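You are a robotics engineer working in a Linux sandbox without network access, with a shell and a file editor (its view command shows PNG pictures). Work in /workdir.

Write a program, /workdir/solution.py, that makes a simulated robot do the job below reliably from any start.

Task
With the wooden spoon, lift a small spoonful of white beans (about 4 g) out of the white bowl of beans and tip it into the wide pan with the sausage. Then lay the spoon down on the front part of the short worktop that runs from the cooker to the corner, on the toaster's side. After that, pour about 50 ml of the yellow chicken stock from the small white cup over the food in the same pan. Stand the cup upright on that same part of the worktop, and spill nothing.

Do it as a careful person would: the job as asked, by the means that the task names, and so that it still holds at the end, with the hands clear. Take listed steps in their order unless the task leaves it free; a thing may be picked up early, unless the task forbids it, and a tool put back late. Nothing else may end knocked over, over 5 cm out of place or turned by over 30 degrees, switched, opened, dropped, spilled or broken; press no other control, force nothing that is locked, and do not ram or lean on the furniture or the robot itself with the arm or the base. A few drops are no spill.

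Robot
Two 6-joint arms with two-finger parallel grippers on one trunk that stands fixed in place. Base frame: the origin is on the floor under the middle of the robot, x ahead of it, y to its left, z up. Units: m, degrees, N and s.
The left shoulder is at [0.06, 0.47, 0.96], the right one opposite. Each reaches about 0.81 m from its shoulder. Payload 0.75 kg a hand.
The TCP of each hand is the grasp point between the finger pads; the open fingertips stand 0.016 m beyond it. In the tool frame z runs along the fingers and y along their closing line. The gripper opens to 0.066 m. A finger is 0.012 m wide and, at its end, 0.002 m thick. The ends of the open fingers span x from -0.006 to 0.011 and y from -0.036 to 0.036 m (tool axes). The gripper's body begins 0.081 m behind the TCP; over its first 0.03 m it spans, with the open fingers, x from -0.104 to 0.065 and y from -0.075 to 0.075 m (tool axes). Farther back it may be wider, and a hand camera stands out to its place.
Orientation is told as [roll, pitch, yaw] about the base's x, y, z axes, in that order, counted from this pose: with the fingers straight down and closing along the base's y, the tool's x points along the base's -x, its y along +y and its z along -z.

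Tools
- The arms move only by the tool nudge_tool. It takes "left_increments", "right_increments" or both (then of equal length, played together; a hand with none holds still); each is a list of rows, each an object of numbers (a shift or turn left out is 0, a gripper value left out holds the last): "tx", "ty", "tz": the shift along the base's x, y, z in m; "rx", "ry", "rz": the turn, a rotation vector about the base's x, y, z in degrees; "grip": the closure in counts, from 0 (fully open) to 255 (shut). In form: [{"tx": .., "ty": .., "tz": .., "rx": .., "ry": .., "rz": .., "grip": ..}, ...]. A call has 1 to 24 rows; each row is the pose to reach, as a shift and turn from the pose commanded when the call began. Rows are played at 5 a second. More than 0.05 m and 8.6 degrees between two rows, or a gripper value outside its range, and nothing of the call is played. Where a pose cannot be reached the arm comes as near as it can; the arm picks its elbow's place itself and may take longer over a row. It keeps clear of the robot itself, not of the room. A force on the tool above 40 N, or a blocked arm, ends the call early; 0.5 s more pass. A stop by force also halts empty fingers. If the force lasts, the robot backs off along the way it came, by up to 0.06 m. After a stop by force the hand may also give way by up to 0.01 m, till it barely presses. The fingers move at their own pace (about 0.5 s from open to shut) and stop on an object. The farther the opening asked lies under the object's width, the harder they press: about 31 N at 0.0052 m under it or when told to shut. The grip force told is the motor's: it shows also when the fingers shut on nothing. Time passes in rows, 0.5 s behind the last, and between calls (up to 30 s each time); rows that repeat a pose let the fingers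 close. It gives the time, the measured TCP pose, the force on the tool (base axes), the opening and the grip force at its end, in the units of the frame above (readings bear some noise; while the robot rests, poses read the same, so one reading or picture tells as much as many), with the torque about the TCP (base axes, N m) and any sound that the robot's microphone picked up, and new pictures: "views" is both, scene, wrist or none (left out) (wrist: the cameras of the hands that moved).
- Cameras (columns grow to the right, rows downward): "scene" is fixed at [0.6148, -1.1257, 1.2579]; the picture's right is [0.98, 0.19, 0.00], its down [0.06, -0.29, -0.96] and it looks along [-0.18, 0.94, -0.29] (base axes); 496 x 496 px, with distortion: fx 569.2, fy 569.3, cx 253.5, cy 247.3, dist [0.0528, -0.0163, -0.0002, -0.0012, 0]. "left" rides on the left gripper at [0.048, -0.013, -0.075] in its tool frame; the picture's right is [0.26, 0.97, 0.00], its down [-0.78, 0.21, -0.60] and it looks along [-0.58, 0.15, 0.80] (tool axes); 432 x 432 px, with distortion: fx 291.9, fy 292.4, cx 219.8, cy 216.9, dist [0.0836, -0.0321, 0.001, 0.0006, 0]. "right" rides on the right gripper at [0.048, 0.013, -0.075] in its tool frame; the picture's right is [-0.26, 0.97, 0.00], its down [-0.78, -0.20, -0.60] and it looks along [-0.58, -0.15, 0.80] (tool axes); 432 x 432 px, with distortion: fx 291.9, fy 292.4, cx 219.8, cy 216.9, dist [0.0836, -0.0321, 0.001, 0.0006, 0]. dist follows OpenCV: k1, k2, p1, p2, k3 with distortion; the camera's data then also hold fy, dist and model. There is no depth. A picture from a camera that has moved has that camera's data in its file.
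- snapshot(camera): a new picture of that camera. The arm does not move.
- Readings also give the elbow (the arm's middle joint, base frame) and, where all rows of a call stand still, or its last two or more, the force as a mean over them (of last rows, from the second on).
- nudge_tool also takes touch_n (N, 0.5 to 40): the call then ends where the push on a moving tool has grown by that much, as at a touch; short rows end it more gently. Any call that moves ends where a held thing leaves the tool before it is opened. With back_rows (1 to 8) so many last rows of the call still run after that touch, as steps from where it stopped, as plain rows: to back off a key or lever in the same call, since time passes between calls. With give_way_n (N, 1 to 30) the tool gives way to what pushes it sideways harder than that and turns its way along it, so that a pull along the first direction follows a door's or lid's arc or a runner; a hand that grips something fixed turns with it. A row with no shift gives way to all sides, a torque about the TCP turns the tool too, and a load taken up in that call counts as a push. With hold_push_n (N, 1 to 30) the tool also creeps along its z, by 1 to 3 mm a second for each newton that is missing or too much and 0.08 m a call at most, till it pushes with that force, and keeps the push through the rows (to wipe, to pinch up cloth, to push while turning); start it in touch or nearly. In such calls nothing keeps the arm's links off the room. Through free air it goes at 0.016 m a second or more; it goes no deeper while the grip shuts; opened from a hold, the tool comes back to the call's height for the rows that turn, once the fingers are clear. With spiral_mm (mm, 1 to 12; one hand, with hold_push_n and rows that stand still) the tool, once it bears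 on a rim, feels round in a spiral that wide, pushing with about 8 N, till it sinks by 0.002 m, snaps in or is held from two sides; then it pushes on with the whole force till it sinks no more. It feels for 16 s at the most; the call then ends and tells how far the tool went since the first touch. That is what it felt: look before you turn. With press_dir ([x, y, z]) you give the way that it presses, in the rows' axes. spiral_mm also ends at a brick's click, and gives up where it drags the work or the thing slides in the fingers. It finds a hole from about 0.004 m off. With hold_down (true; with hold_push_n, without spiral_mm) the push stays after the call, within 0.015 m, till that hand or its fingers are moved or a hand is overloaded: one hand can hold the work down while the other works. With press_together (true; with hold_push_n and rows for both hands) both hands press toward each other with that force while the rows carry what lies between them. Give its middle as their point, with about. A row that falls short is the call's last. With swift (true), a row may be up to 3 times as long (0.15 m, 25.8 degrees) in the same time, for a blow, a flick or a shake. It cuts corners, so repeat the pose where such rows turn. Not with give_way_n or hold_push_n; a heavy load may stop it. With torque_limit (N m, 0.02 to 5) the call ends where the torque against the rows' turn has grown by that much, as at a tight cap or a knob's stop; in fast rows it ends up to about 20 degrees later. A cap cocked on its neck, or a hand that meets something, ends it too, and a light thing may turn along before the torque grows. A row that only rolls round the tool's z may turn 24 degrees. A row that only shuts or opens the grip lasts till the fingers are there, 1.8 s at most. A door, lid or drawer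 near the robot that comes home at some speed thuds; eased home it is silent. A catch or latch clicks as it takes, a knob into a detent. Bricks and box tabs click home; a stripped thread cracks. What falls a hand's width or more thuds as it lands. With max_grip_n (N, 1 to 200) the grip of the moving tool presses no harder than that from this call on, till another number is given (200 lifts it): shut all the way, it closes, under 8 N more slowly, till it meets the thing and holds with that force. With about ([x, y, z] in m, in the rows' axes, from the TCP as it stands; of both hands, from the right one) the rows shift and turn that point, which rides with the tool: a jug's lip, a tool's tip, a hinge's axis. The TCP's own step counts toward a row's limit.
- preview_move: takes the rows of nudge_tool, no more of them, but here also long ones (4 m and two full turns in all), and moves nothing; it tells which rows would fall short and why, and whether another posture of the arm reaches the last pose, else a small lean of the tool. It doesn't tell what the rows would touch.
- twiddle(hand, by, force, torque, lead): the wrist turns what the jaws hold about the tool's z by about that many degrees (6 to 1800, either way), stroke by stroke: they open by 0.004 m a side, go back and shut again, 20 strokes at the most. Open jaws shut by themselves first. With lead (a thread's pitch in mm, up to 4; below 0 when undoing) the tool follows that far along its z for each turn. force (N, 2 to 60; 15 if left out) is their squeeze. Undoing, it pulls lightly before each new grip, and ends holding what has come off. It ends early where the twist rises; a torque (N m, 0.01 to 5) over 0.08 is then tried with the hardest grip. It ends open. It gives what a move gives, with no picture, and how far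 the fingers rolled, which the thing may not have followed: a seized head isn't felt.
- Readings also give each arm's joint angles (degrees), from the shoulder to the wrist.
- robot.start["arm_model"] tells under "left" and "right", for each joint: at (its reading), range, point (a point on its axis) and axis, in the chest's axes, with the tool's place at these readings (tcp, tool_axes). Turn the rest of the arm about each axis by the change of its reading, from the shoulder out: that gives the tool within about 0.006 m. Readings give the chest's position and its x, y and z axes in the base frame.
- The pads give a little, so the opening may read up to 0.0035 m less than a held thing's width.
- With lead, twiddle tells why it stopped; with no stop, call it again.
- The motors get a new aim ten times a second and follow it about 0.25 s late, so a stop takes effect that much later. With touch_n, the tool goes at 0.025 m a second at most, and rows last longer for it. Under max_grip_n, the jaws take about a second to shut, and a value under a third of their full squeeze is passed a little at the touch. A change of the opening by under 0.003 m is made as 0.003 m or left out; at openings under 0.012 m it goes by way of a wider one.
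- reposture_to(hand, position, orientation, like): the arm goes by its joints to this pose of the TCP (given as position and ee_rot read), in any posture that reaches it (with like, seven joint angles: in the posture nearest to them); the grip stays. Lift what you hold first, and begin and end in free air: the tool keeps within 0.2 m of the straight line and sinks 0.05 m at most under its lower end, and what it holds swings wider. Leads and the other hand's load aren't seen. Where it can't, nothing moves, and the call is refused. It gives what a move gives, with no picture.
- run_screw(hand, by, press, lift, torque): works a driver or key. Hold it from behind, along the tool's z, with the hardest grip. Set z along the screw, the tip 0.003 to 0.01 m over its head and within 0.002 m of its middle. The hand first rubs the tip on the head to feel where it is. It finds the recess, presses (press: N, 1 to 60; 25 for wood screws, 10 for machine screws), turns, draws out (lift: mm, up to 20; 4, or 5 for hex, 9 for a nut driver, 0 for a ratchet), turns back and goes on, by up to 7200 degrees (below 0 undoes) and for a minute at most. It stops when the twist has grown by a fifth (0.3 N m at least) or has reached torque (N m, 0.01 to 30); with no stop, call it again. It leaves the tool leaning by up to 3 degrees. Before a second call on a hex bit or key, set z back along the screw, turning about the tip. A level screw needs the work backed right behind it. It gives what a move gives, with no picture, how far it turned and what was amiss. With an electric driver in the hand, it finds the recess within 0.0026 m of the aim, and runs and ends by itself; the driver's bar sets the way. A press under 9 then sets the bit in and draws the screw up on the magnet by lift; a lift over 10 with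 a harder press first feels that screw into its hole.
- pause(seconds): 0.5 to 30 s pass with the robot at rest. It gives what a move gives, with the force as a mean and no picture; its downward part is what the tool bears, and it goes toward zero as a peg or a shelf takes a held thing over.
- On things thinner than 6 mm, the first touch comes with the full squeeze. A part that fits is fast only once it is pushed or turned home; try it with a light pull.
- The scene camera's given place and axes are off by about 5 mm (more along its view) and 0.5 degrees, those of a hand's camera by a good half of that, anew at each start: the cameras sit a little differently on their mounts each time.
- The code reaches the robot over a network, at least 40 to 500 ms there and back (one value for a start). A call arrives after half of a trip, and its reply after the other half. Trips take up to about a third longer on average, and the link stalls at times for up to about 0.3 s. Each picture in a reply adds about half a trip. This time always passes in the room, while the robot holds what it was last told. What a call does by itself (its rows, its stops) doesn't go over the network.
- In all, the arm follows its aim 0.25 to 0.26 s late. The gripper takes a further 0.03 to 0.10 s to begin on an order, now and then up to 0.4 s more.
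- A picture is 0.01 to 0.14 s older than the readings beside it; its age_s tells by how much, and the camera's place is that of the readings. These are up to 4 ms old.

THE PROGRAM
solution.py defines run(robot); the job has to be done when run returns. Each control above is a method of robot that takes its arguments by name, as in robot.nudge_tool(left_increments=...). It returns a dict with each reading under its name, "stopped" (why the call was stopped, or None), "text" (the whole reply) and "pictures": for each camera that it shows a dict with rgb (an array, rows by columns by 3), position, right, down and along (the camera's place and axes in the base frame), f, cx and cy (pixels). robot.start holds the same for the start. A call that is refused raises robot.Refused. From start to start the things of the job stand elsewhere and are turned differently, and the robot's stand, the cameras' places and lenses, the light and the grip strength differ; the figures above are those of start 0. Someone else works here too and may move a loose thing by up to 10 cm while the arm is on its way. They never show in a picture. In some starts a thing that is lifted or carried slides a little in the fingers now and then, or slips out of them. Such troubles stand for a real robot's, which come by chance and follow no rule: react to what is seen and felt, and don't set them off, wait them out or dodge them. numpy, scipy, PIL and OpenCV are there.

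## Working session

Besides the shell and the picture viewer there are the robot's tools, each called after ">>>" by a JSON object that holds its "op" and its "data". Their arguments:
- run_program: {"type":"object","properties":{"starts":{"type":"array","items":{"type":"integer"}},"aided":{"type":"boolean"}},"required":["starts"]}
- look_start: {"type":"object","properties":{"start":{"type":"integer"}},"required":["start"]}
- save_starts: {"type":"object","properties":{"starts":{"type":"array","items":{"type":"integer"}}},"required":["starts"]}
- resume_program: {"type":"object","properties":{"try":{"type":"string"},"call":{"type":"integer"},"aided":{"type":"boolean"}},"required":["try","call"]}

Start 0 reads:
clock: 0.0
left_position: [0.3009, 0.4698, 1.1897]
left_ee_rot: [0.0, 0.3, 0.1]
left_wrist_force: [-0.6, -0.2, -0.4]
left_torque: [0.01, -0.05, 0.02]
left_width: 0.0659
left_finger_force: 0.1
left_joint angles: [0.0, -17.0, 0.0, 82.3, 0.0, 115.0, 0.1]
left_elbow: [0.0291, 0.4701, 1.264]
right_position: [0.2848, -0.3072, 1.193]
right_ee_rot: [-0.3, 0.3, 0.0]
right_wrist_force: [-0.8, 0.6, -0.3]
right_torque: [0.02, -0.03, 0.0]
right_width: 0.0659
right_finger_force: 0.1
right_joint angles: [36.0, -9.8, 0.0, 74.8, -0.1, 115.5, 35.9]
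right_elbow: [0.066, -0.466, 1.2659]
chest position: [-0.0, 0.0, 0.9601]
chest axes: [[1.0, -0.0002, 0.0], [0.0002, 1.0, 0.0], [0.0, 0.0, 1.0]]
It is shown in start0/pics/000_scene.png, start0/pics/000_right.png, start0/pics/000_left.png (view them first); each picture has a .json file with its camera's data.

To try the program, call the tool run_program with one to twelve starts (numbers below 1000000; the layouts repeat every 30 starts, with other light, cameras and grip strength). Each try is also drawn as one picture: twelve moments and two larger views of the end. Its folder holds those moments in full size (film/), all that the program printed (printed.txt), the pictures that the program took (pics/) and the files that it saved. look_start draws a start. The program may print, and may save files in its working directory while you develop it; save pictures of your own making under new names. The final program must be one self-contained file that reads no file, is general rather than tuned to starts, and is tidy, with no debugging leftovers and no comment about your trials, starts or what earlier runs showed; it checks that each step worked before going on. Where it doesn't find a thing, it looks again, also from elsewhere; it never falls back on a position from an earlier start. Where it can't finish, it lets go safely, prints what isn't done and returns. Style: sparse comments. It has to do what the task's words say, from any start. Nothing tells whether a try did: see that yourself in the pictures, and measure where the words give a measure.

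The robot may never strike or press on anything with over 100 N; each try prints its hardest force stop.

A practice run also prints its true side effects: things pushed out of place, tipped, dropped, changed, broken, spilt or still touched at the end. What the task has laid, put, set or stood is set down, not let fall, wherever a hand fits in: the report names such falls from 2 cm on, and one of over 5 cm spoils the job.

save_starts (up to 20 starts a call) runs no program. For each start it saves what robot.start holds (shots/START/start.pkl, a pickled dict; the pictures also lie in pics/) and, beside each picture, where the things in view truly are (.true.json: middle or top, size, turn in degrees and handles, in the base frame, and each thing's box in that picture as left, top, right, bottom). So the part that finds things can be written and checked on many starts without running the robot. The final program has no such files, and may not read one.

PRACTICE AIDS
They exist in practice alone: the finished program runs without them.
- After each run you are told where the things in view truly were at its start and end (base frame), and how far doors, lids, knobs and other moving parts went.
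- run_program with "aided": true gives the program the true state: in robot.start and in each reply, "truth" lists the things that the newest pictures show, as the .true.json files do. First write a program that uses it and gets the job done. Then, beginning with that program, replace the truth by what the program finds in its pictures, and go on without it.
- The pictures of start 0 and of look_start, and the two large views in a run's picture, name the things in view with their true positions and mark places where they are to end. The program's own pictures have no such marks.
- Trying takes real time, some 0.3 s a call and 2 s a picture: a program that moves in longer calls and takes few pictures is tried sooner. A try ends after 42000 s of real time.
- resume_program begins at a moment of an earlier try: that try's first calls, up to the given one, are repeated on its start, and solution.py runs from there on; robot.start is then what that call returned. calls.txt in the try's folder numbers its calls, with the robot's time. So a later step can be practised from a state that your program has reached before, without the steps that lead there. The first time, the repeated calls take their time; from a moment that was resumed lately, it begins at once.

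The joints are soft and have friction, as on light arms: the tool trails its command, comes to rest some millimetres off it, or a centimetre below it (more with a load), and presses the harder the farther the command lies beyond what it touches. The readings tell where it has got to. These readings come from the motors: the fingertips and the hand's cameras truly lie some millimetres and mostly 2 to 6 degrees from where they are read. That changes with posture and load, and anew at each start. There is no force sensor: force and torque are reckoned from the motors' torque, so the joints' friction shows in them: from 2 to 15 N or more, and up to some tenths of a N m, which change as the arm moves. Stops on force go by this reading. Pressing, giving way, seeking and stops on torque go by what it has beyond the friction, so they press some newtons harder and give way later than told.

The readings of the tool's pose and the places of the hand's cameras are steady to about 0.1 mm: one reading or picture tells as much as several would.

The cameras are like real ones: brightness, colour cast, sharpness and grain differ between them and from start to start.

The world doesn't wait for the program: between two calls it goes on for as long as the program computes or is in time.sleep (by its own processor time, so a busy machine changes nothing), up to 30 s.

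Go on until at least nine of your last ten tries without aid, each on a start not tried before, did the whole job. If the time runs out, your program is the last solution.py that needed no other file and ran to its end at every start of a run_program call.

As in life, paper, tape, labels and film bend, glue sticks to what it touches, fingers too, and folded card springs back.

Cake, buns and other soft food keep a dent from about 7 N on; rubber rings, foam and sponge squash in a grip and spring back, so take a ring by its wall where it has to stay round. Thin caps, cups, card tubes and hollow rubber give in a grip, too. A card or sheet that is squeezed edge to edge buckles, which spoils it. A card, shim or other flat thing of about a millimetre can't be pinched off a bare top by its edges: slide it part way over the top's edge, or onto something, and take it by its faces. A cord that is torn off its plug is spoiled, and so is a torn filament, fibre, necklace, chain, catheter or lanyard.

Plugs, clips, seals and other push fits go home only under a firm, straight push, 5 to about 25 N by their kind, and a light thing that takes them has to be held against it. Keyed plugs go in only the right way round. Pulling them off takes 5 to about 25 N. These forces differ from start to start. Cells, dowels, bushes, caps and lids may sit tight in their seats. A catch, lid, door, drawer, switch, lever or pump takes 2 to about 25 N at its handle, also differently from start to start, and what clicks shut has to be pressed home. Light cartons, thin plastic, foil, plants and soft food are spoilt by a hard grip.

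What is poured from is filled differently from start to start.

```bash
cd /workdir; ls -laR . | head -50; cat start0/pics/*.json; nproc; free -g; python3 -c "import cv2, scipy, numpy; print(cv2.__version__, scipy.__version__, numpy.__version__)"; pip list 2>/dev/null
```

```text
.:
total 16
drwxr-xr-x  4 agent agent 4096 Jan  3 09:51 .
drwxr-xr-x 22 root  root  4096 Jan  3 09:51 ..
drwxr-xr-x  2 agent agent 4096 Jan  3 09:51 pics
drwxr-xr-x  3 agent agent 4096 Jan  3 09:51 start0

./pics:
total 8
drwxr-xr-x 2 agent agent 4096 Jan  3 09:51 .
drwxr-xr-x 4 agent agent 4096 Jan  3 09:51 ..

./start0:
total 12
drwxr-xr-x 3 agent agent 4096 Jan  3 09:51 .
drwxr-xr-x 4 agent agent 4096 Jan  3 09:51 ..
drwxr-xr-x 2 agent agent 4096 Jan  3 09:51 pics

./start0/pics:
total 944
drwxr-xr-x 2 agent agent   4096 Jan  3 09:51 .
drwxr-xr-x 3 agent agent   4096 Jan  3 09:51 ..
-rw-r--r-- 1 agent agent    274 Jan  1  1970 000_left.json
-rw-r--r-- 1 agent agent 308634 Jan  1  1970 000_left.png
-rw-r--r-- 1 agent agent    276 Jan  1  1970 000_right.json
-rw-r--r-- 1 agent agent 252589 Jan  1  1970 000_right.png
-rw-r--r-- 1 agent agent    277 Jan  1  1970 000_scene.json
-rw-r--r-- 1 agent agent 379209 Jan  1  1970 000_scene.png
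{"position": [0.2533, 0.4582, 1.2647], "right": [-0.2601, 0.9656, 0.0015], "down": [0.778, 0.2087, 0.5925], "along": [0.5717, 0.1554, -0.8055], "f": 291.9, "cx": 219.8, "cy": 216.9, "fy": 292.4, "dist": [0.0836, -0.0321, 0.001, 0.0006, 0], "model": "radial", "age_s": 0.048}{"position": [0.2353, -0.2939, 1.2658], "right": [0.2539, 0.9672, -0.007], "down": [0.779, -0.2001, 0.5942], "along": [0.5733, -0.1563, -0.8043], "f": 291.9, "cx": 219.8, "cy": 216.9, "fy": 292.4, "dist": [0.0836, -0.0321, 0.001, 0.0006, 0], "model": "radial", "age_s": 0.027}{"position": [0.6148, -1.1257, 1.2579], "right": [0.9818, 0.1897, 0.0], "down": [0.0556, -0.2879, -0.956], "along": [-0.1814, 0.9387, -0.2933], "f": 569.2, "cx": 253.5, "cy": 247.3, "fy": 569.3, "dist": [0.0528, -0.0163, -0.0002, -0.0012, 0], "model": "radial", "age_s": 0.092}2
               total        used        free      shared  buff/cache   available
Mem:               3           0           3           0           0           3
Swap:              0           0           0
4.12.0 1.16.1 2.3.5
```

View /workdir/start0/pics/000_scene.png

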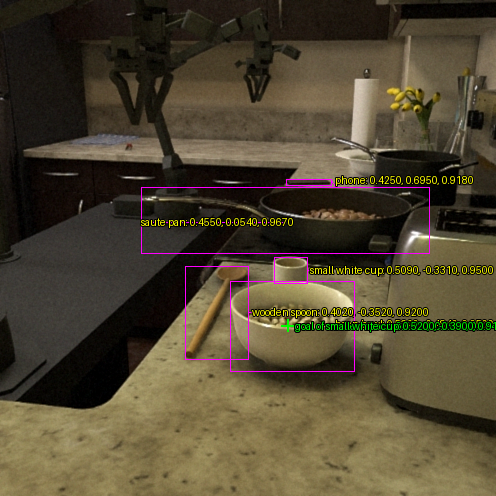

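View /workdir/start0/pics/000_right.png

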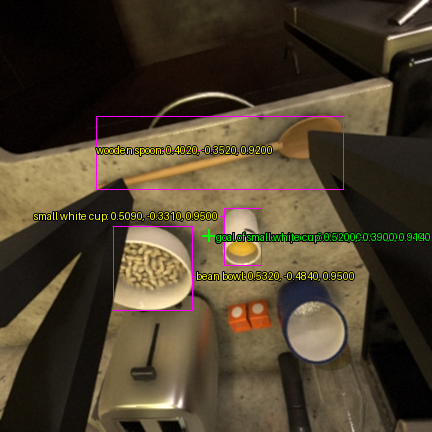

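View /workdir/start0/pics/000_left.png

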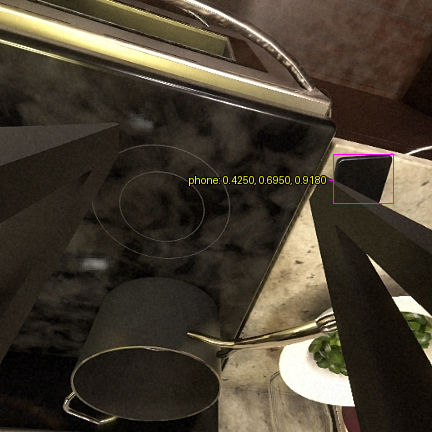

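>>> {"op": "save_starts", "data": {"starts": [0,1,2,3,4,5,6,7,8,9,10,11,12,13,14,15,16,17,18,19]}}

```text
shots/0: start.pkl, pics/000_scene.true.json, pics/000_right.true.json, pics/000_left.true.json
shots/1: start.pkl, pics/000_scene.true.json, pics/000_right.true.json, pics/000_left.true.json
shots/2: start.pkl, pics/000_scene.true.json, pics/000_right.true.json, pics/000_left.true.json
shots/3: start.pkl, pics/000_scene.true.json, pics/000_right.true.json, pics/000_left.true.json
shots/4: start.pkl, pics/000_scene.true.json, pics/000_right.true.json, pics/000_left.true.json
shots/5: start.pkl, pics/000_scene.true.json, pics/000_right.true.json, pics/000_left.true.json
shots/6: start.pkl, pics/000_scene.true.json, pics/000_right.true.json, pics/000_left.true.json
shots/7: start.pkl, pics/000_scene.true.json, pics/000_right.true.json, pics/000_left.true.json
shots/8: start.pkl, pics/000_scene.true.json, pics/000_right.true.json, pics/000_left.true.json
shots/9: start.pkl, pics/000_scene.true.json, pics/000_right.true.json, pics/000_left.true.json
shots/10: start.pkl, pics/000_scene.true.json, pics/000_right.true.json, pics/000_left.true.json
shots/11: start.pkl, pics/000_scene.true.json, pics/000_right.true.json, pics/000_left.true.json
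shots/12: start.pkl, pics/000_scene.true.json, pics/000_right.true.json, pics/000_left.true.json
shots/13: start.pkl, pics/000_scene.true.json, pics/000_right.true.json, pics/000_left.true.json
shots/14: start.pkl, pics/000_scene.true.json, pics/000_right.true.json, pics/000_left.true.json
shots/15: start.pkl, pics/000_scene.true.json, pics/000_right.true.json, pics/000_left.true.json
shots/16: start.pkl, pics/000_scene.true.json, pics/000_right.true.json, pics/000_left.true.json
shots/17: start.pkl, pics/000_scene.true.json, pics/000_right.true.json, pics/000_left.true.json
shots/18: start.pkl, pics/000_scene.true.json, pics/000_right.true.json, pics/000_left.true.json
shots/19: start.pkl, pics/000_scene.true.json, pics/000_right.true.json, pics/000_left.true.json
```

>>> {"op": "look_start", "data": {"start": 1}}

```text
clock: 0.0
left_position: [0.3008, 0.4699, 1.1892]
left_ee_rot: [0.0, 0.4, 0.1]
left_wrist_force: [0.0, -0.3, -0.2]
left_torque: [-0.01, -0.01, -0.02]
left_width: 0.066
left_finger_force: 0.0
left_joint angles: [0.0, -17.0, 0.0, 82.4, 0.1, 115.0, 0.1]
left_elbow: [0.029, 0.4699, 1.2641]
right_position: [0.3114, -0.2803, 1.1919]
right_ee_rot: [-0.4, 0.4, 0.0]
right_wrist_force: [-0.6, 0.0, 0.1]
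right_torque: [-0.03, 0.02, 0.0]
right_width: 0.066
right_finger_force: 0.0
right_joint angles: [37.1, -2.6, 0.0, 67.0, 0.0, 116.1, 37.0]
right_elbow: [0.0971, -0.4421, 1.2618]
chest position: [-0.0001, -0.0001, 0.96]
chest axes: [[1.0, -0.0002, 0.0], [0.0002, 1.0, 0.0], [0.0, 0.0, 1.0]]
pictures: runs/002_start1/pics/000_scene.png, runs/002_start1/pics/000_right.png, runs/002_start1/pics/000_left.png
```

```bash
cd /workdir; ls -R shots/0 runs; cat shots/0/pics/*.true.json; python3 -c "
import pickle
d=pickle.load(open('shots/0/start.pkl','rb'))
for k,v in d.items():
    if k=='pictures':
        for c,p in v.items(): print(c,{kk:(vv if kk!='rgb' else vv.shape) for kk,vv in p.items()})
    else: print(k,repr(v))
"
```

```text
runs:
002_start1

runs/002_start1:
pics

runs/002_start1/pics:
000_left.json
000_left.png
000_right.json
000_right.png
000_scene.json
000_scene.png

shots/0:
pics
start.pkl

shots/0/pics:
000_left.json
000_left.png
000_left.true.json
000_right.json
000_right.png
000_right.true.json
000_scene.json
000_scene.png
000_scene.true.json
{"time_s": 0.0, "things": [{"name": "wooden spoon", "centre": [0.402, -0.352, 0.92], "size": [0.326, 0.052, 0.014], "yaw": 93.0, "tilt": 0, "foot_top_z": [0.913, 0.928], "handles": [[0.406, -0.43, 0.92]]}, {"name": "bean bowl", "centre": [0.532, -0.484, 0.95], "size": [0.148, 0.144, 0.073], "yaw": 83.0, "tilt": 0, "foot_top_z": [0.914, 0.987]}, {"name": "saute pan", "centre": [0.455, 0.054, 0.967], "size": [0.62, 0.317, 0.098], "yaw": -154.0, "tilt": 0, "foot_top_z": [0.918, 1.016], "handles": [[0.271, -0.036, 1.006]]}, {"name": "short worktop", "top": [0.52, -0.39, 0.914], "size": [0.48, 0.3], "yaw": -90.0}, {"name": "small white cup", "centre": [0.509, -0.331, 0.95], "size": [0.05, 0.049, 0.072], "yaw": -128.0, "tilt":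 0, "foot_top_z": [0.914, 0.986]}, {"name": "phone", "centre": [0.425, 0.695, 0.918], "size": [0.066, 0.136, 0.008], "yaw": -72.0, "tilt": 0, "foot_top_z": [0.914, 0.922], "box": [333, 154, 393, 203]}]}{"time_s": 0.0, "things": [{"name": "wooden spoon", "centre": [0.402, -0.352, 0.92], "size": [0.326, 0.052, 0.014], "yaw": 93.0, "tilt": 0, "foot_top_z": [0.913, 0.928], "handles": [[0.406, -0.43, 0.92]], "box": [96, 116, 343, 189]}, {"name": "bean bowl", "centre": [0.532, -0.484, 0.95], "size": [0.148, 0.144, 0.073], "yaw": 83.0, "tilt": 0, "foot_top_z": [0.914, 0.987], "box": [113, 226, 192, 310]}, {"name": "saute pan", "centre": [0.455, 0.054, 0.967], "size": [0.62, 0.317, 0.098], "yaw": -154.0, "tilt": 0, "foot_top_z": [0.918, 1.016], "handles": [[0.271, -0.036, 1.006]]}, {"name": "short worktop", "top": [0.52, -0.39, 0.914], "size": [0.48, 0.3], "yaw": -90.0}, {"name": "small white cup", "centre": [0.509, -0.331, 0.95], "size": [0.05, 0.049, 0.072], "yaw": -128.0, "tilt": 0, "foot_top_z": [0.914, 0.986], "box": [224, 208, 261, 265]}, {"name": "phone", "centre": [0.425, 0.695, 0.918], "size": [0.066, 0.136, 0.008], "yaw": -72.0, "tilt": 0, "foot_top_z": [0.914, 0.922]}]}{"time_s": 0.0, "things": [{"name": "wooden spoon", "centre": [0.402, -0.352, 0.92], "size": [0.326, 0.052, 0.014], "yaw": 93.0, "tilt": 0, "foot_top_z": [0.913, 0.928], "handles": [[0.406, -0.43, 0.92]], "box": [185, 266, 248, 359]}, {"name": "bean bowl", "centre": [0.532, -0.484, 0.95], "size": [0.148, 0.144, 0.073], "yaw": 83.0, "tilt": 0, "foot_top_z": [0.914, 0.987], "box": [230, 281, 354, 371]}, {"name": "saute pan", "centre": [0.455, 0.054, 0.967], "size": [0.62, 0.317, 0.098], "yaw": -154.0, "tilt": 0, "foot_top_z": [0.918, 1.016], "handles": [[0.271, -0.036, 1.006]], "box": [141, 187, 429, 253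]}, {"name": "short worktop", "top": [0.52, -0.39, 0.914], "size": [0.48, 0.3], "yaw": -90.0}, {"name": "small white cup", "centre": [0.509, -0.331, 0.95], "size": [0.05, 0.049, 0.072], "yaw": -128.0, "tilt": 0, "foot_top_z": [0.914, 0.986], "box": [274, 257, 307, 283]}, {"name": "phone", "centre": [0.425, 0.695, 0.918], "size": [0.066, 0.136, 0.008], "yaw": -72.0, "tilt": 0, "foot_top_z": [0.914, 0.922], "box": [286, 179, 331, 185]}]}stopped None
text 'clock: 0.0\nleft_position: [0.3009, 0.4698, 1.1897]\nleft_ee_rot: [0.0, 0.3, 0.1]\nleft_wrist_force: [-0.6, -0.2, -0.4]\nleft_torque: [0.01, -0.05, 0.02]\nleft_width: 0.0659\nleft_finger_force: 0.1\nleft_joint angles: [0.0, -17.0, 0.0, 82.3, 0.0, 115.0, 0.1]\nleft_elbow: [0.0291, 0.4701, 1.264]\nright_position: [0.2848, -0.3072, 1.193]\nright_ee_rot: [-0.3, 0.3, 0.0]\nright_wrist_force: [-0.8, 0.6, -0.3]\nright_torque: [0.02, -0.03, 0.0]\nright_width: 0.0659\nright_finger_force: 0.1\nright_joint angles: [36.0, -9.8, 0.0, 74.8, -0.1, 115.5, 35.9]\nright_elbow: [0.066, -0.466, 1.2659]\nchest position: [-0.0, 0.0, 0.9601]\nchest axes: [[1.0, -0.0002, 0.0], [0.0002, 1.0, 0.0], [0.0, 0.0, 1.0]]'
clock 0.0
left_position [0.3009, 0.4698, 1.1897]
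left_ee_rot [0.0, 0.3, 0.1]
left_wrist_force [-0.6, -0.2, -0.4]
left_torque [0.01, -0.05, 0.02]
left_width 0.0659
left_finger_force 0.1
left_joint angles [0.0, -17.0, 0.0, 82.3, 0.0, 115.0, 0.1]
left_elbow [0.0291, 0.4701, 1.264]
right_position [0.2848, -0.3072, 1.193]
right_ee_rot [-0.3, 0.3, 0.0]
right_wrist_force [-0.8, 0.6, -0.3]
right_torque [0.02, -0.03, 0.0]
right_width 0.0659
right_finger_force 0.1
right_joint angles [36.0, -9.8, 0.0, 74.8, -0.1, 115.5, 35.9]
right_elbow [0.066, -0.466, 1.2659]
chest position [-0.0, 0.0, 0.9601]
chest axes [[1.0, -0.0002, 0.0], [0.0002, 1.0, 0.0], [0.0, 0.0, 1.0]]
scene {'position': array([ 0.6148, -1.1257,  1.2579]), 'right': array([0.9818, 0.1897, 0.    ]), 'down': array([ 0.0556, -0.2879, -0.956 ]), 'along': array([-0.1814,  0.9387, -0.2933]), 'f': 569.2, 'cx': 253.5, 'cy': 247.3, 'fy': 569.3, 'dist': array([ 0.0528, -0.0163, -0.0002, -0.0012,  0.    ]), 'model': 'radial', 'age_s': 0.092, 'rgb': (496, 496, 3)}
right {'position': array([ 0.2353, -0.2939,  1.2658]), 'right': array([ 0.2539,  0.9672, -0.007 ]), 'down': array([ 0.779 , -0.2001,  0.5942]), 'along': array([ 0.5733, -0.1563, -0.8043]), 'f': 291.9, 'cx': 219.8, 'cy': 216.9, 'fy': 292.4, 'dist': array([ 0.0836, -0.0321,  0.001 ,  0.0006,  0.    ]), 'model': 'radial', 'age_s': 0.027, 'rgb': (432, 432, 3)}
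left {'position': array([0.2533, 0.4582, 1.2647]), 'right': array([-0.2601,  0.9656,  0.0015]), 'down': array([0.778 , 0.2087, 0.5925]), 'along': array([ 0.5717,  0.1554, -0.8055]), 'f': 291.9, 'cx': 219.8, 'cy': 216.9, 'fy': 292.4, 'dist': array([ 0.0836, -0.0321,  0.001 ,  0.0006,  0.    ]), 'model': 'radial', 'age_s': 0.048, 'rgb': (432, 432, 3)}
arm_model {'left': {'at': [0.03, -16.98, 0.0, 82.32, -0.01, 115.03, 0.13], 'range': [[-175.0, 175.0], [-104.0, 70.0], [0.0, 0.0], [2.0, 178.0], [-175.0, 175.0], [-105.0, 126.0], [-175.0, 175.0]], 'point': [[0.06, 0.47, -0.048], [0.06, 0.47, 0.0], [0.06, 0.47, 0.0], [0.0294, 0.47, 0.3043], [0.2111, 0.4699, 0.3877], [0.302, 0.4699, 0.4295], [0.3013, 0.4699, 0.3247]], 'axis': [[0.0, 0.0, -1.0], [0.0006, 1.0, 0.0], [0.0, 0.0, 0.0], [0.0006, 1.0, 0.0], [-0.9088, 0.0005, -0.4171], [0.0005, 1.0, 0.0002], [0.0065, -0.0002, 1.0]], 'slides': [False, False, False, False, False, False, False], 'tcp': [0.3008, 0.4699, 0.2297], 'tool_axes': [[-1.0, -0.0026, 0.0057], [-0.0026, 1.0, 0.0002], [-0.0057, 0.0002, -1.0]]}, 'right': {'at': [36.0, -9.83, 0.0, 74.83, -0.07, 115.47, 35.89], 'range': [[-175.0, 175.0], [-104.0, 70.0], [0.0, 0.0], [2.0, 178.0], [-175.0, 175.0], [-105.0, 126.0], [-175.0, 175.0]], 'point': [[0.06, -0.47, -0.0481], [0.06, -0.47, 0.0], [0.06, -0.47, 0.0], [0.066, -0.4656, 0.3058], [0.2127, -0.3591, 0.3903], [0.286, -0.3058, 0.4326], [0.2854, -0.3064, 0.3278]], 'axis': [[0.0, 0.0, 1.0], [-0.5878, 0.809, 0.0], [0.0, 0.0, 0.0], [-0.5878, 0.809, 0.0], [0.7332, 0.5327, 0.4226], [-0.5873, 0.8094, -0.0012], [-0.0059, -0.0057, -1.0]], 'slides': [False, False, False, False, False, False, False], 'tcp': [0.2849, -0.307, 0.2328], 'tool_axes': [[-1.0, -0.0005, 0.0051], [-0.0006, 1.0, -0.0057], [-0.0051, -0.0057, -1.0]]}}
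```

>>> {"op": "save_starts", "data": {"starts": [20,21,22,23,24,25,26,27,28,29,30,31,32,33,34,35,36,37,38,39]}}

```text
shots/20: start.pkl, pics/000_scene.true.json, pics/000_right.true.json, pics/000_left.true.json
shots/21: start.pkl, pics/000_scene.true.json, pics/000_right.true.json, pics/000_left.true.json
shots/22: start.pkl, pics/000_scene.true.json, pics/000_right.true.json, pics/000_left.true.json
shots/23: start.pkl, pics/000_scene.true.json, pics/000_right.true.json, pics/000_left.true.json
shots/24: start.pkl, pics/000_scene.true.json, pics/000_right.true.json, pics/000_left.true.json
shots/25: start.pkl, pics/000_scene.true.json, pics/000_right.true.json, pics/000_left.true.json
shots/26: start.pkl, pics/000_scene.true.json, pics/000_right.true.json, pics/000_left.true.json
shots/27: start.pkl, pics/000_scene.true.json, pics/000_right.true.json, pics/000_left.true.json
shots/28: start.pkl, pics/000_scene.true.json, pics/000_right.true.json, pics/000_left.true.json
shots/29: start.pkl, pics/000_scene.true.json, pics/000_right.true.json, pics/000_left.true.json
shots/30: start.pkl, pics/000_scene.true.json, pics/000_right.true.json, pics/000_left.true.json
shots/31: start.pkl, pics/000_scene.true.json, pics/000_right.true.json, pics/000_left.true.json
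shots/32: start.pkl, pics/000_scene.true.json, pics/000_right.true.json, pics/000_left.true.json
shots/33: start.pkl, pics/000_scene.true.json, pics/000_right.true.json, pics/000_left.true.json
shots/34: start.pkl, pics/000_scene.true.json, pics/000_right.true.json, pics/000_left.true.json
shots/35: start.pkl, pics/000_scene.true.json, pics/000_right.true.json, pics/000_left.true.json
shots/36: start.pkl, pics/000_scene.true.json, pics/000_right.true.json, pics/000_left.true.json
shots/37: start.pkl, pics/000_scene.true.json, pics/000_right.true.json, pics/000_left.true.json
shots/38: start.pkl, pics/000_scene.true.json, pics/000_right.true.json, pics/000_left.true.json
shots/39: start.pkl, pics/000_scene.true.json, pics/000_right.true.json, pics/000_left.true.json
```

```bash
cd /workdir; mkdir -p tools view; cat > tools/montage.py <<'E'
import sys, numpy as np, cv2
def montage(files, out, cols=3, scale=1.0, labels=None):
    ims=[]
    for i,f in enumerate(files):
        im=cv2.imread(f) if isinstance(f,str) else f.copy()
        im=cv2.resize(im,None,fx=scale,fy=scale,interpolation=cv2.INTER_CUBIC if scale>1 else cv2.INTER_AREA)
        lab=labels[i] if labels else (f[-30:] if isinstance(f,str) else str(i))
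        cv2.putText(im,lab,(3,14),0,0.45,(0,255,255),1)
        ims.append(im)
    h=max(i.shape[0] for i in ims); w=max(i.shape[1] for i in ims)
    rows=(len(ims)+cols-1)//cols
    M=np.zeros((rows*h,cols*w,3),np.uint8)
    for k,im in enumerate(ims):
        r,c=divmod(k,cols); M[r*h:r*h+im.shape[0],c*w:c*w+im.shape[1]]=im
    cv2.imwrite(out,M)
if __name__=='__main__':
    montage(sys.argv[4:],sys.argv[1],int(sys.argv[2]),float(sys.argv[3]))
E
python3 - <<'E'
import json,pickle
for s in range(40):
    t=json.load(open(f'shots/{s}/pics/000_scene.true.json'))['things']
    d=pickle.load(open(f'shots/{s}/start.pkl','rb'))
    o=f'{s:2d} '
    for x in t:
        if x['name']=='phone': continue
        o+=f"| {x['name'][:6]} {x.get('centre',x.get('top'))} y{x['yaw']:.0f} "
    print(o)
for s in range(40):
    t=json.load(open(f'shots/{s}/pics/000_scene.true.json'))['things']
    d=pickle.load(open(f'shots/{s}/start.pkl','rb'))
    print(s,[ (x['name'][:5],x['size']) for x in t], d['right_position'],d['pictures']['scene']['position'])
E
python3 tools/montage.py view/a.png 4 0.8 $(for s in 0 1 2 3 4 5 6 7 8 9 10 11; do echo shots/$s/pics/000_scene.png; done)
python3 tools/montage.py view/b.png 4 0.9 $(for s in 0 1 2 3 4 5 6 7 8 9 10 11; do echo shots/$s/pics/000_right.png; done)
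```

```text
 0 | wooden [0.402, -0.352, 0.92] y93 | bean b [0.532, -0.484, 0.95] y83 | saute  [0.455, 0.054, 0.967] y-154 | short  [0.52, -0.39, 0.914] y-90 | small  [0.509, -0.331, 0.95] y-128 Traceback (most recent call last):
  File "<stdin>", line 8, in <module>
KeyError: 'yaw'
```

View /workdir/view/a.png

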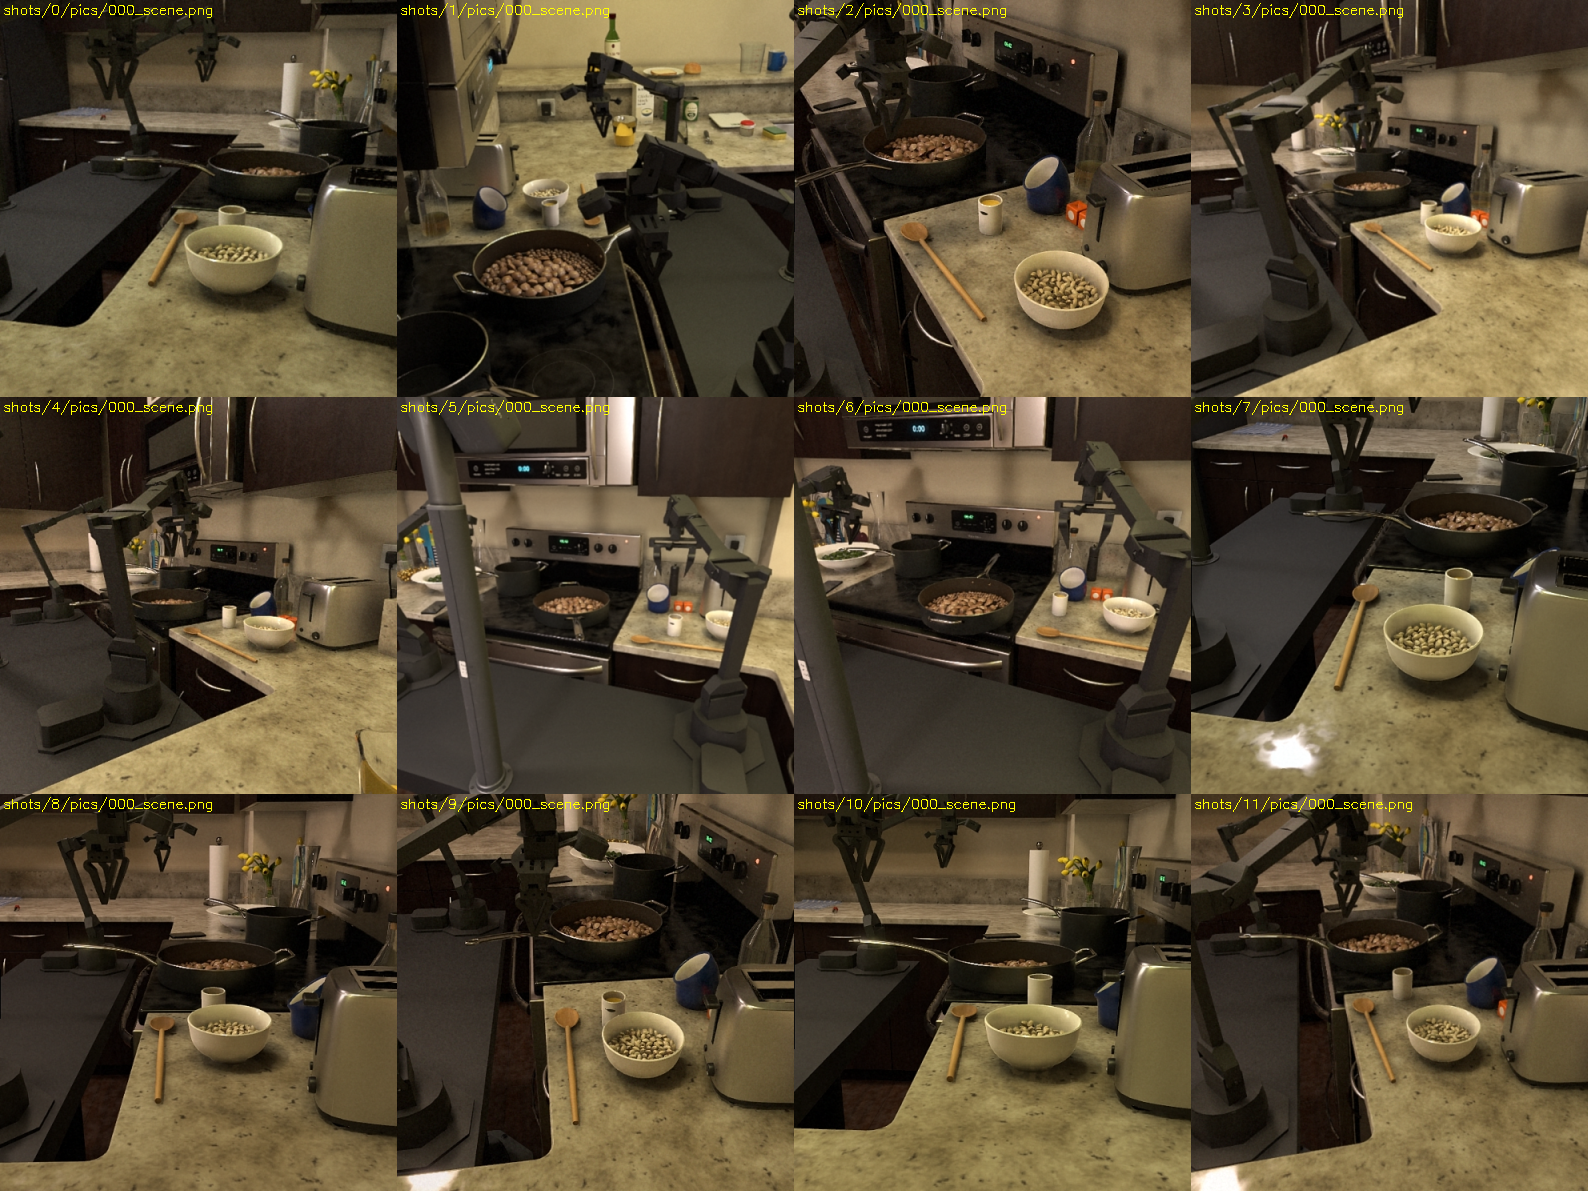

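View /workdir/view/b.png

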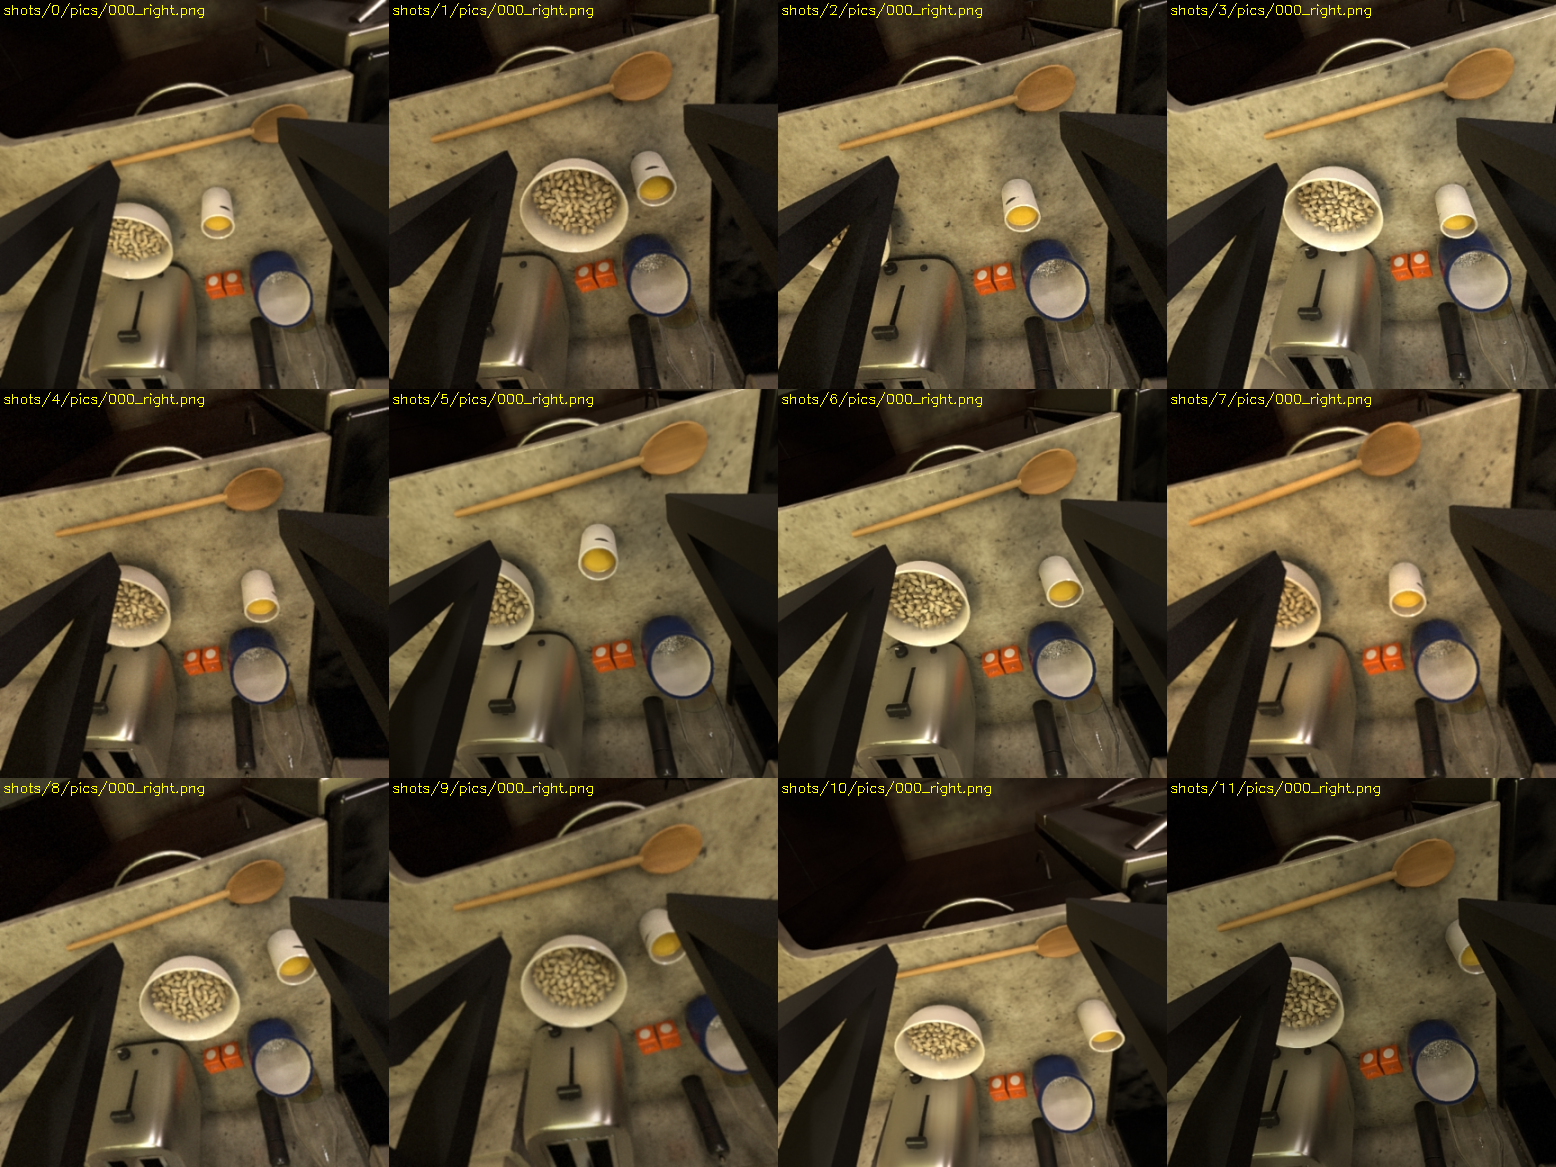

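```bash
cd /workdir; python3 - <<'E'
import json,pickle
def things(s):
    T={}
    for c in ('scene','left','right'):
        for x in json.load(open(f'shots/{s}/pics/000_{c}.true.json'))['things']: T.setdefault(x['name'],x)
    return T
for s in range(40):
    T=things(s)
    o=f'{s:2d} '
    for n in ['wooden spoon','bean bowl','small white cup','saute pan','short worktop']:
        x=T.get(n)
        if x is None: o+='| none '; continue
        o+=f"| {x.get('centre',x.get('top'))} {x.get('yaw')} "
    print(o)
for s in range(32):
    T=things(s)
    d=pickle.load(open(f'shots/{s}/start.pkl','rb'))
    print(s,[ (n[:5],x['size']) for n,x in T.items() if n not in('phone','short worktop')], d['right_position'],d['pictures']['scene']['position'], [n for n in T if n not in ['wooden spoon','bean bowl','small white cup','saute pan','short worktop','phone']])
E
```

```text
 0 | [0.402, -0.352, 0.92] 93.0 | [0.532, -0.484, 0.95] 83.0 | [0.509, -0.331, 0.95] -128.0 | [0.455, 0.054, 0.967] -154.0 | [0.52, -0.39, 0.914] -90.0 
 1 | [0.352, -0.352, 0.92] 93.0 | [0.483, -0.343, 0.95] 177.0 | [0.47, -0.23, 0.95] -90.0 | [0.405, 0.054, 0.967] -154.0 | none 
 2 | [0.352, -0.352, 0.92] 93.0 | [0.478, -0.553, 0.95] -88.0 | [0.493, -0.28, 0.95] -60.0 | [0.405, 0.054, 0.967] -154.0 | [0.47, -0.39, 0.914] -90.0 
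 3 | [0.352, -0.352, 0.92] 93.0 | [0.478, -0.44, 0.95] -90.0 | [0.525, -0.265, 0.95] 1.0 | [0.405, 0.054, 0.967] -154.0 | [0.47, -0.39, 0.914] -90.0 
 4 | [0.352, -0.402, 0.92] 93.0 | [0.478, -0.49, 0.95] -90.0 | [0.499, -0.281, 0.95] -155.0 | [0.316, -0.006, 0.967] -171.0 | [0.47, -0.44, 0.914] -90.0 
 5 | [0.352, -0.352, 0.92] 93.0 | [0.478, -0.511, 0.95] 2.0 | [0.439, -0.333, 0.95] -112.0 | [0.404, 0.054, 0.967] -154.0 | [0.47, -0.39, 0.914] -90.0 
 6 | [0.352, -0.352, 0.92] 93.0 | [0.478, -0.44, 0.95] -90.0 | [0.496, -0.229, 0.95] 102.0 | [0.485, 0.077, 0.967] 6.0 | [0.47, -0.39, 0.914] -90.0 
 7 | [0.336, -0.402, 0.92] 96.0 | [0.48, -0.483, 0.95] 100.0 | [0.503, -0.285, 0.95] -152.0 | [0.405, 0.054, 0.967] -154.0 | [0.47, -0.39, 0.914] -90.0 
 8 | [0.352, -0.402, 0.92] 93.0 | [0.475, -0.406, 0.95] 87.0 | [0.451, -0.25, 0.95] -115.0 | [0.367, 0.063, 0.967] -180.0 | [0.47, -0.44, 0.914] -90.0 
 9 | [0.349, -0.423, 0.92] 89.0 | [0.479, -0.458, 0.95] -5.0 | [0.448, -0.324, 0.95] -21.0 | [0.404, 0.054, 0.967] -154.0 | [0.47, -0.39, 0.914] -90.0 
10 | [0.452, -0.352, 0.92] 93.0 | [0.578, -0.44, 0.95] -90.0 | [0.596, -0.179, 0.95] 78.0 | [0.431, 0.054, 0.967] -178.0 | [0.57, -0.39, 0.914] -90.0 
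11 | [0.352, -0.352, 0.92] 93.0 | [0.478, -0.44, 0.95] -90.0 | [0.453, -0.183, 0.95] 115.0 | [0.339, 0.108, 0.967] -178.0 | [0.47, -0.39, 0.914] -90.0 
12 | [0.352, -0.352, 0.92] 93.0 | [0.484, -0.482, 0.95] 175.0 | [0.503, -0.286, 0.95] 58.0 | [0.405, 0.054, 0.967] -154.0 | [0.47, -0.39, 0.914] -90.0 
13 | [0.352, -0.352, 0.92] 93.0 | [0.491, -0.474, 0.95] 93.0 | [0.513, -0.301, 0.95] -1.0 | [0.405, 0.054, 0.967] -154.0 | [0.47, -0.39, 0.914] -90.0 
14 | [0.352, -0.402, 0.92] 93.0 | [0.473, -0.486, 0.95] -89.0 | [0.497, -0.352, 0.95] -61.0 | [0.404, 0.004, 0.967] -154.0 | [0.47, -0.44, 0.914] -90.0 
15 | [0.35, -0.377, 0.92] -86.0 | [0.49, -0.455, 0.95] 90.0 | [0.463, -0.288, 0.95] -135.0 | [0.479, 0.027, 0.967] -176.0 | [0.47, -0.39, 0.914] -90.0 
16 | [0.402, -0.352, 0.92] 93.0 | [0.544, -0.417, 0.95] -88.0 | [0.559, -0.294, 0.95] 2.0 | [0.455, 0.054, 0.967] -154.0 | none 
17 | [0.352, -0.352, 0.92] 93.0 | [0.478, -0.44, 0.95] -90.0 | [0.518, -0.324, 0.95] 169.0 | [0.53, 0.107, 0.967] 0.0 | none 
18 | [0.345, -0.419, 0.92] 94.0 | [0.479, -0.433, 0.95] -91.0 | [0.458, -0.288, 0.95] -72.0 | [0.404, 0.054, 0.967] -154.0 | [0.47, -0.39, 0.914] -90.0 
19 | [0.402, -0.352, 0.92] 93.0 | [0.531, -0.427, 0.95] 93.0 | [0.526, -0.293, 0.95] -100.0 | [0.418, 0.098, 0.967] 179.0 | none 
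20 | [0.402, -0.352, 0.92] 93.0 | [0.532, -0.484, 0.95] 84.0 | [0.506, -0.285, 0.95] -85.0 | [0.587, 0.048, 0.967] -1.0 | [0.52, -0.39, 0.914] -90.0 
21 | [0.352, -0.352, 0.92] 93.0 | [0.478, -0.44, 0.95] -90.0 | [0.474, -0.314, 0.95] -50.0 | [0.492, 0.05, 0.967] 0.0 | [0.47, -0.39, 0.914] -90.0 
22 | [0.395, -0.295, 0.92] -98.0 | [0.528, -0.44, 0.95] -90.0 | [0.586, -0.278, 0.95] 35.0 | [0.372, 0.056, 0.967] 178.0 | [0.52, -0.39, 0.914] -90.0 
23 | [0.402, -0.352, 0.92] 93.0 | [0.53, -0.519, 0.95] -175.0 | [0.535, -0.355, 0.95] -49.0 | [0.455, 0.054, 0.967] -154.0 | [0.52, -0.39, 0.914] -90.0 
24 | [0.352, -0.352, 0.92] 93.0 | [0.488, -0.382, 0.95] 177.0 | [0.45, -0.225, 0.95] -172.0 | [0.484, 0.051, 0.967] -171.0 | [0.47, -0.39, 0.914] -90.0 
25 | [0.402, -0.352, 0.92] 93.0 | [0.539, -0.479, 0.95] 89.0 | [0.485, -0.277, 0.95] -12.0 | [0.455, 0.054, 0.967] -154.0 | [0.52, -0.39, 0.914] -90.0 
26 | [0.352, -0.352, 0.92] 93.0 | [0.478, -0.44, 0.95] -90.0 | [0.478, -0.282, 0.95] 139.0 | [0.342, 0.029, 0.967] -177.0 | none 
27 | [0.352, -0.352, 0.92] 93.0 | [0.482, -0.402, 0.95] 98.0 | [0.482, -0.266, 0.95] 80.0 | [0.405, 0.054, 0.967] -154.0 | [0.47, -0.39, 0.914] -90.0 
28 | [0.353, -0.323, 0.92] -81.0 | [0.494, -0.445, 0.95] 88.0 | [0.521, -0.274, 0.95] 170.0 | [0.305, 0.09, 0.967] 175.0 | [0.47, -0.39, 0.914] -90.0 
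29 | [0.412, -0.369, 0.92] 92.0 | [0.528, -0.44, 0.95] -90.0 | [0.524, -0.166, 0.95] 59.0 | [0.399, 0.066, 0.967] -178.0 | [0.52, -0.39, 0.914] -90.0 
30 | [0.402, -0.352, 0.92] 93.0 | [0.532, -0.484, 0.95] 83.0 | [0.509, -0.331, 0.95] -128.0 | [0.455, 0.054, 0.967] -154.0 | [0.52, -0.39, 0.914] -90.0 
31 | [0.352, -0.352, 0.92] 93.0 | [0.483, -0.343, 0.95] 177.0 | [0.47, -0.23, 0.95] -90.0 | [0.405, 0.054, 0.967] -154.0 | [0.47, -0.39, 0.914] -90.0 
32 | [0.352, -0.352, 0.92] 93.0 | [0.478, -0.553, 0.95] -88.0 | [0.493, -0.28, 0.95] -60.0 | [0.405, 0.054, 0.967] -154.0 | [0.47, -0.39, 0.914] -90.0 
33 | [0.352, -0.352, 0.92] 93.0 | [0.478, -0.44, 0.95] -90.0 | [0.525, -0.265, 0.95] 1.0 | [0.405, 0.054, 0.967] -154.0 | [0.47, -0.39, 0.914] -90.0 
34 | [0.352, -0.402, 0.92] 93.0 | [0.478, -0.49, 0.95] -90.0 | [0.499, -0.281, 0.95] -155.0 | [0.316, -0.006, 0.967] -171.0 | [0.47, -0.44, 0.914] -90.0 
35 | [0.352, -0.352, 0.92] 93.0 | [0.478, -0.511, 0.95] 2.0 | [0.439, -0.333, 0.95] -112.0 | [0.405, 0.054, 0.967] -154.0 | [0.47, -0.39, 0.914] -90.0 
36 | [0.352, -0.352, 0.92] 93.0 | [0.478, -0.44, 0.95] -90.0 | [0.496, -0.229, 0.95] 102.0 | [0.485, 0.077, 0.967] 6.0 | [0.47, -0.39, 0.914] -90.0 
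37 | [0.336, -0.402, 0.92] 96.0 | [0.48, -0.483, 0.95] 100.0 | [0.503, -0.285, 0.95] -152.0 | [0.405, 0.054, 0.967] -154.0 | [0.47, -0.39, 0.914] -90.0 
38 | [0.352, -0.402, 0.92] 93.0 | [0.475, -0.406, 0.95] 87.0 | [0.451, -0.25, 0.95] -115.0 | [0.367, 0.063, 0.967] -180.0 | [0.47, -0.44, 0.914] -90.0 
39 | [0.349, -0.423, 0.92] 89.0 | [0.479, -0.458, 0.95] -5.0 | [0.448, -0.324, 0.95] -21.0 | [0.405, 0.054, 0.967] -154.0 | [0.47, -0.39, 0.914] -90.0 
0 [('woode', [0.326, 0.052, 0.014]), ('bean ', [0.148, 0.144, 0.073]), ('saute', [0.62, 0.317, 0.098]), ('small', [0.05, 0.049, 0.072])] [0.2848, -0.3072, 1.193] [ 0.6148 -1.1257  1.2579] []Traceback (most recent call last):
  File "<stdin>", line 18, in <module>
KeyError: 'size'
```

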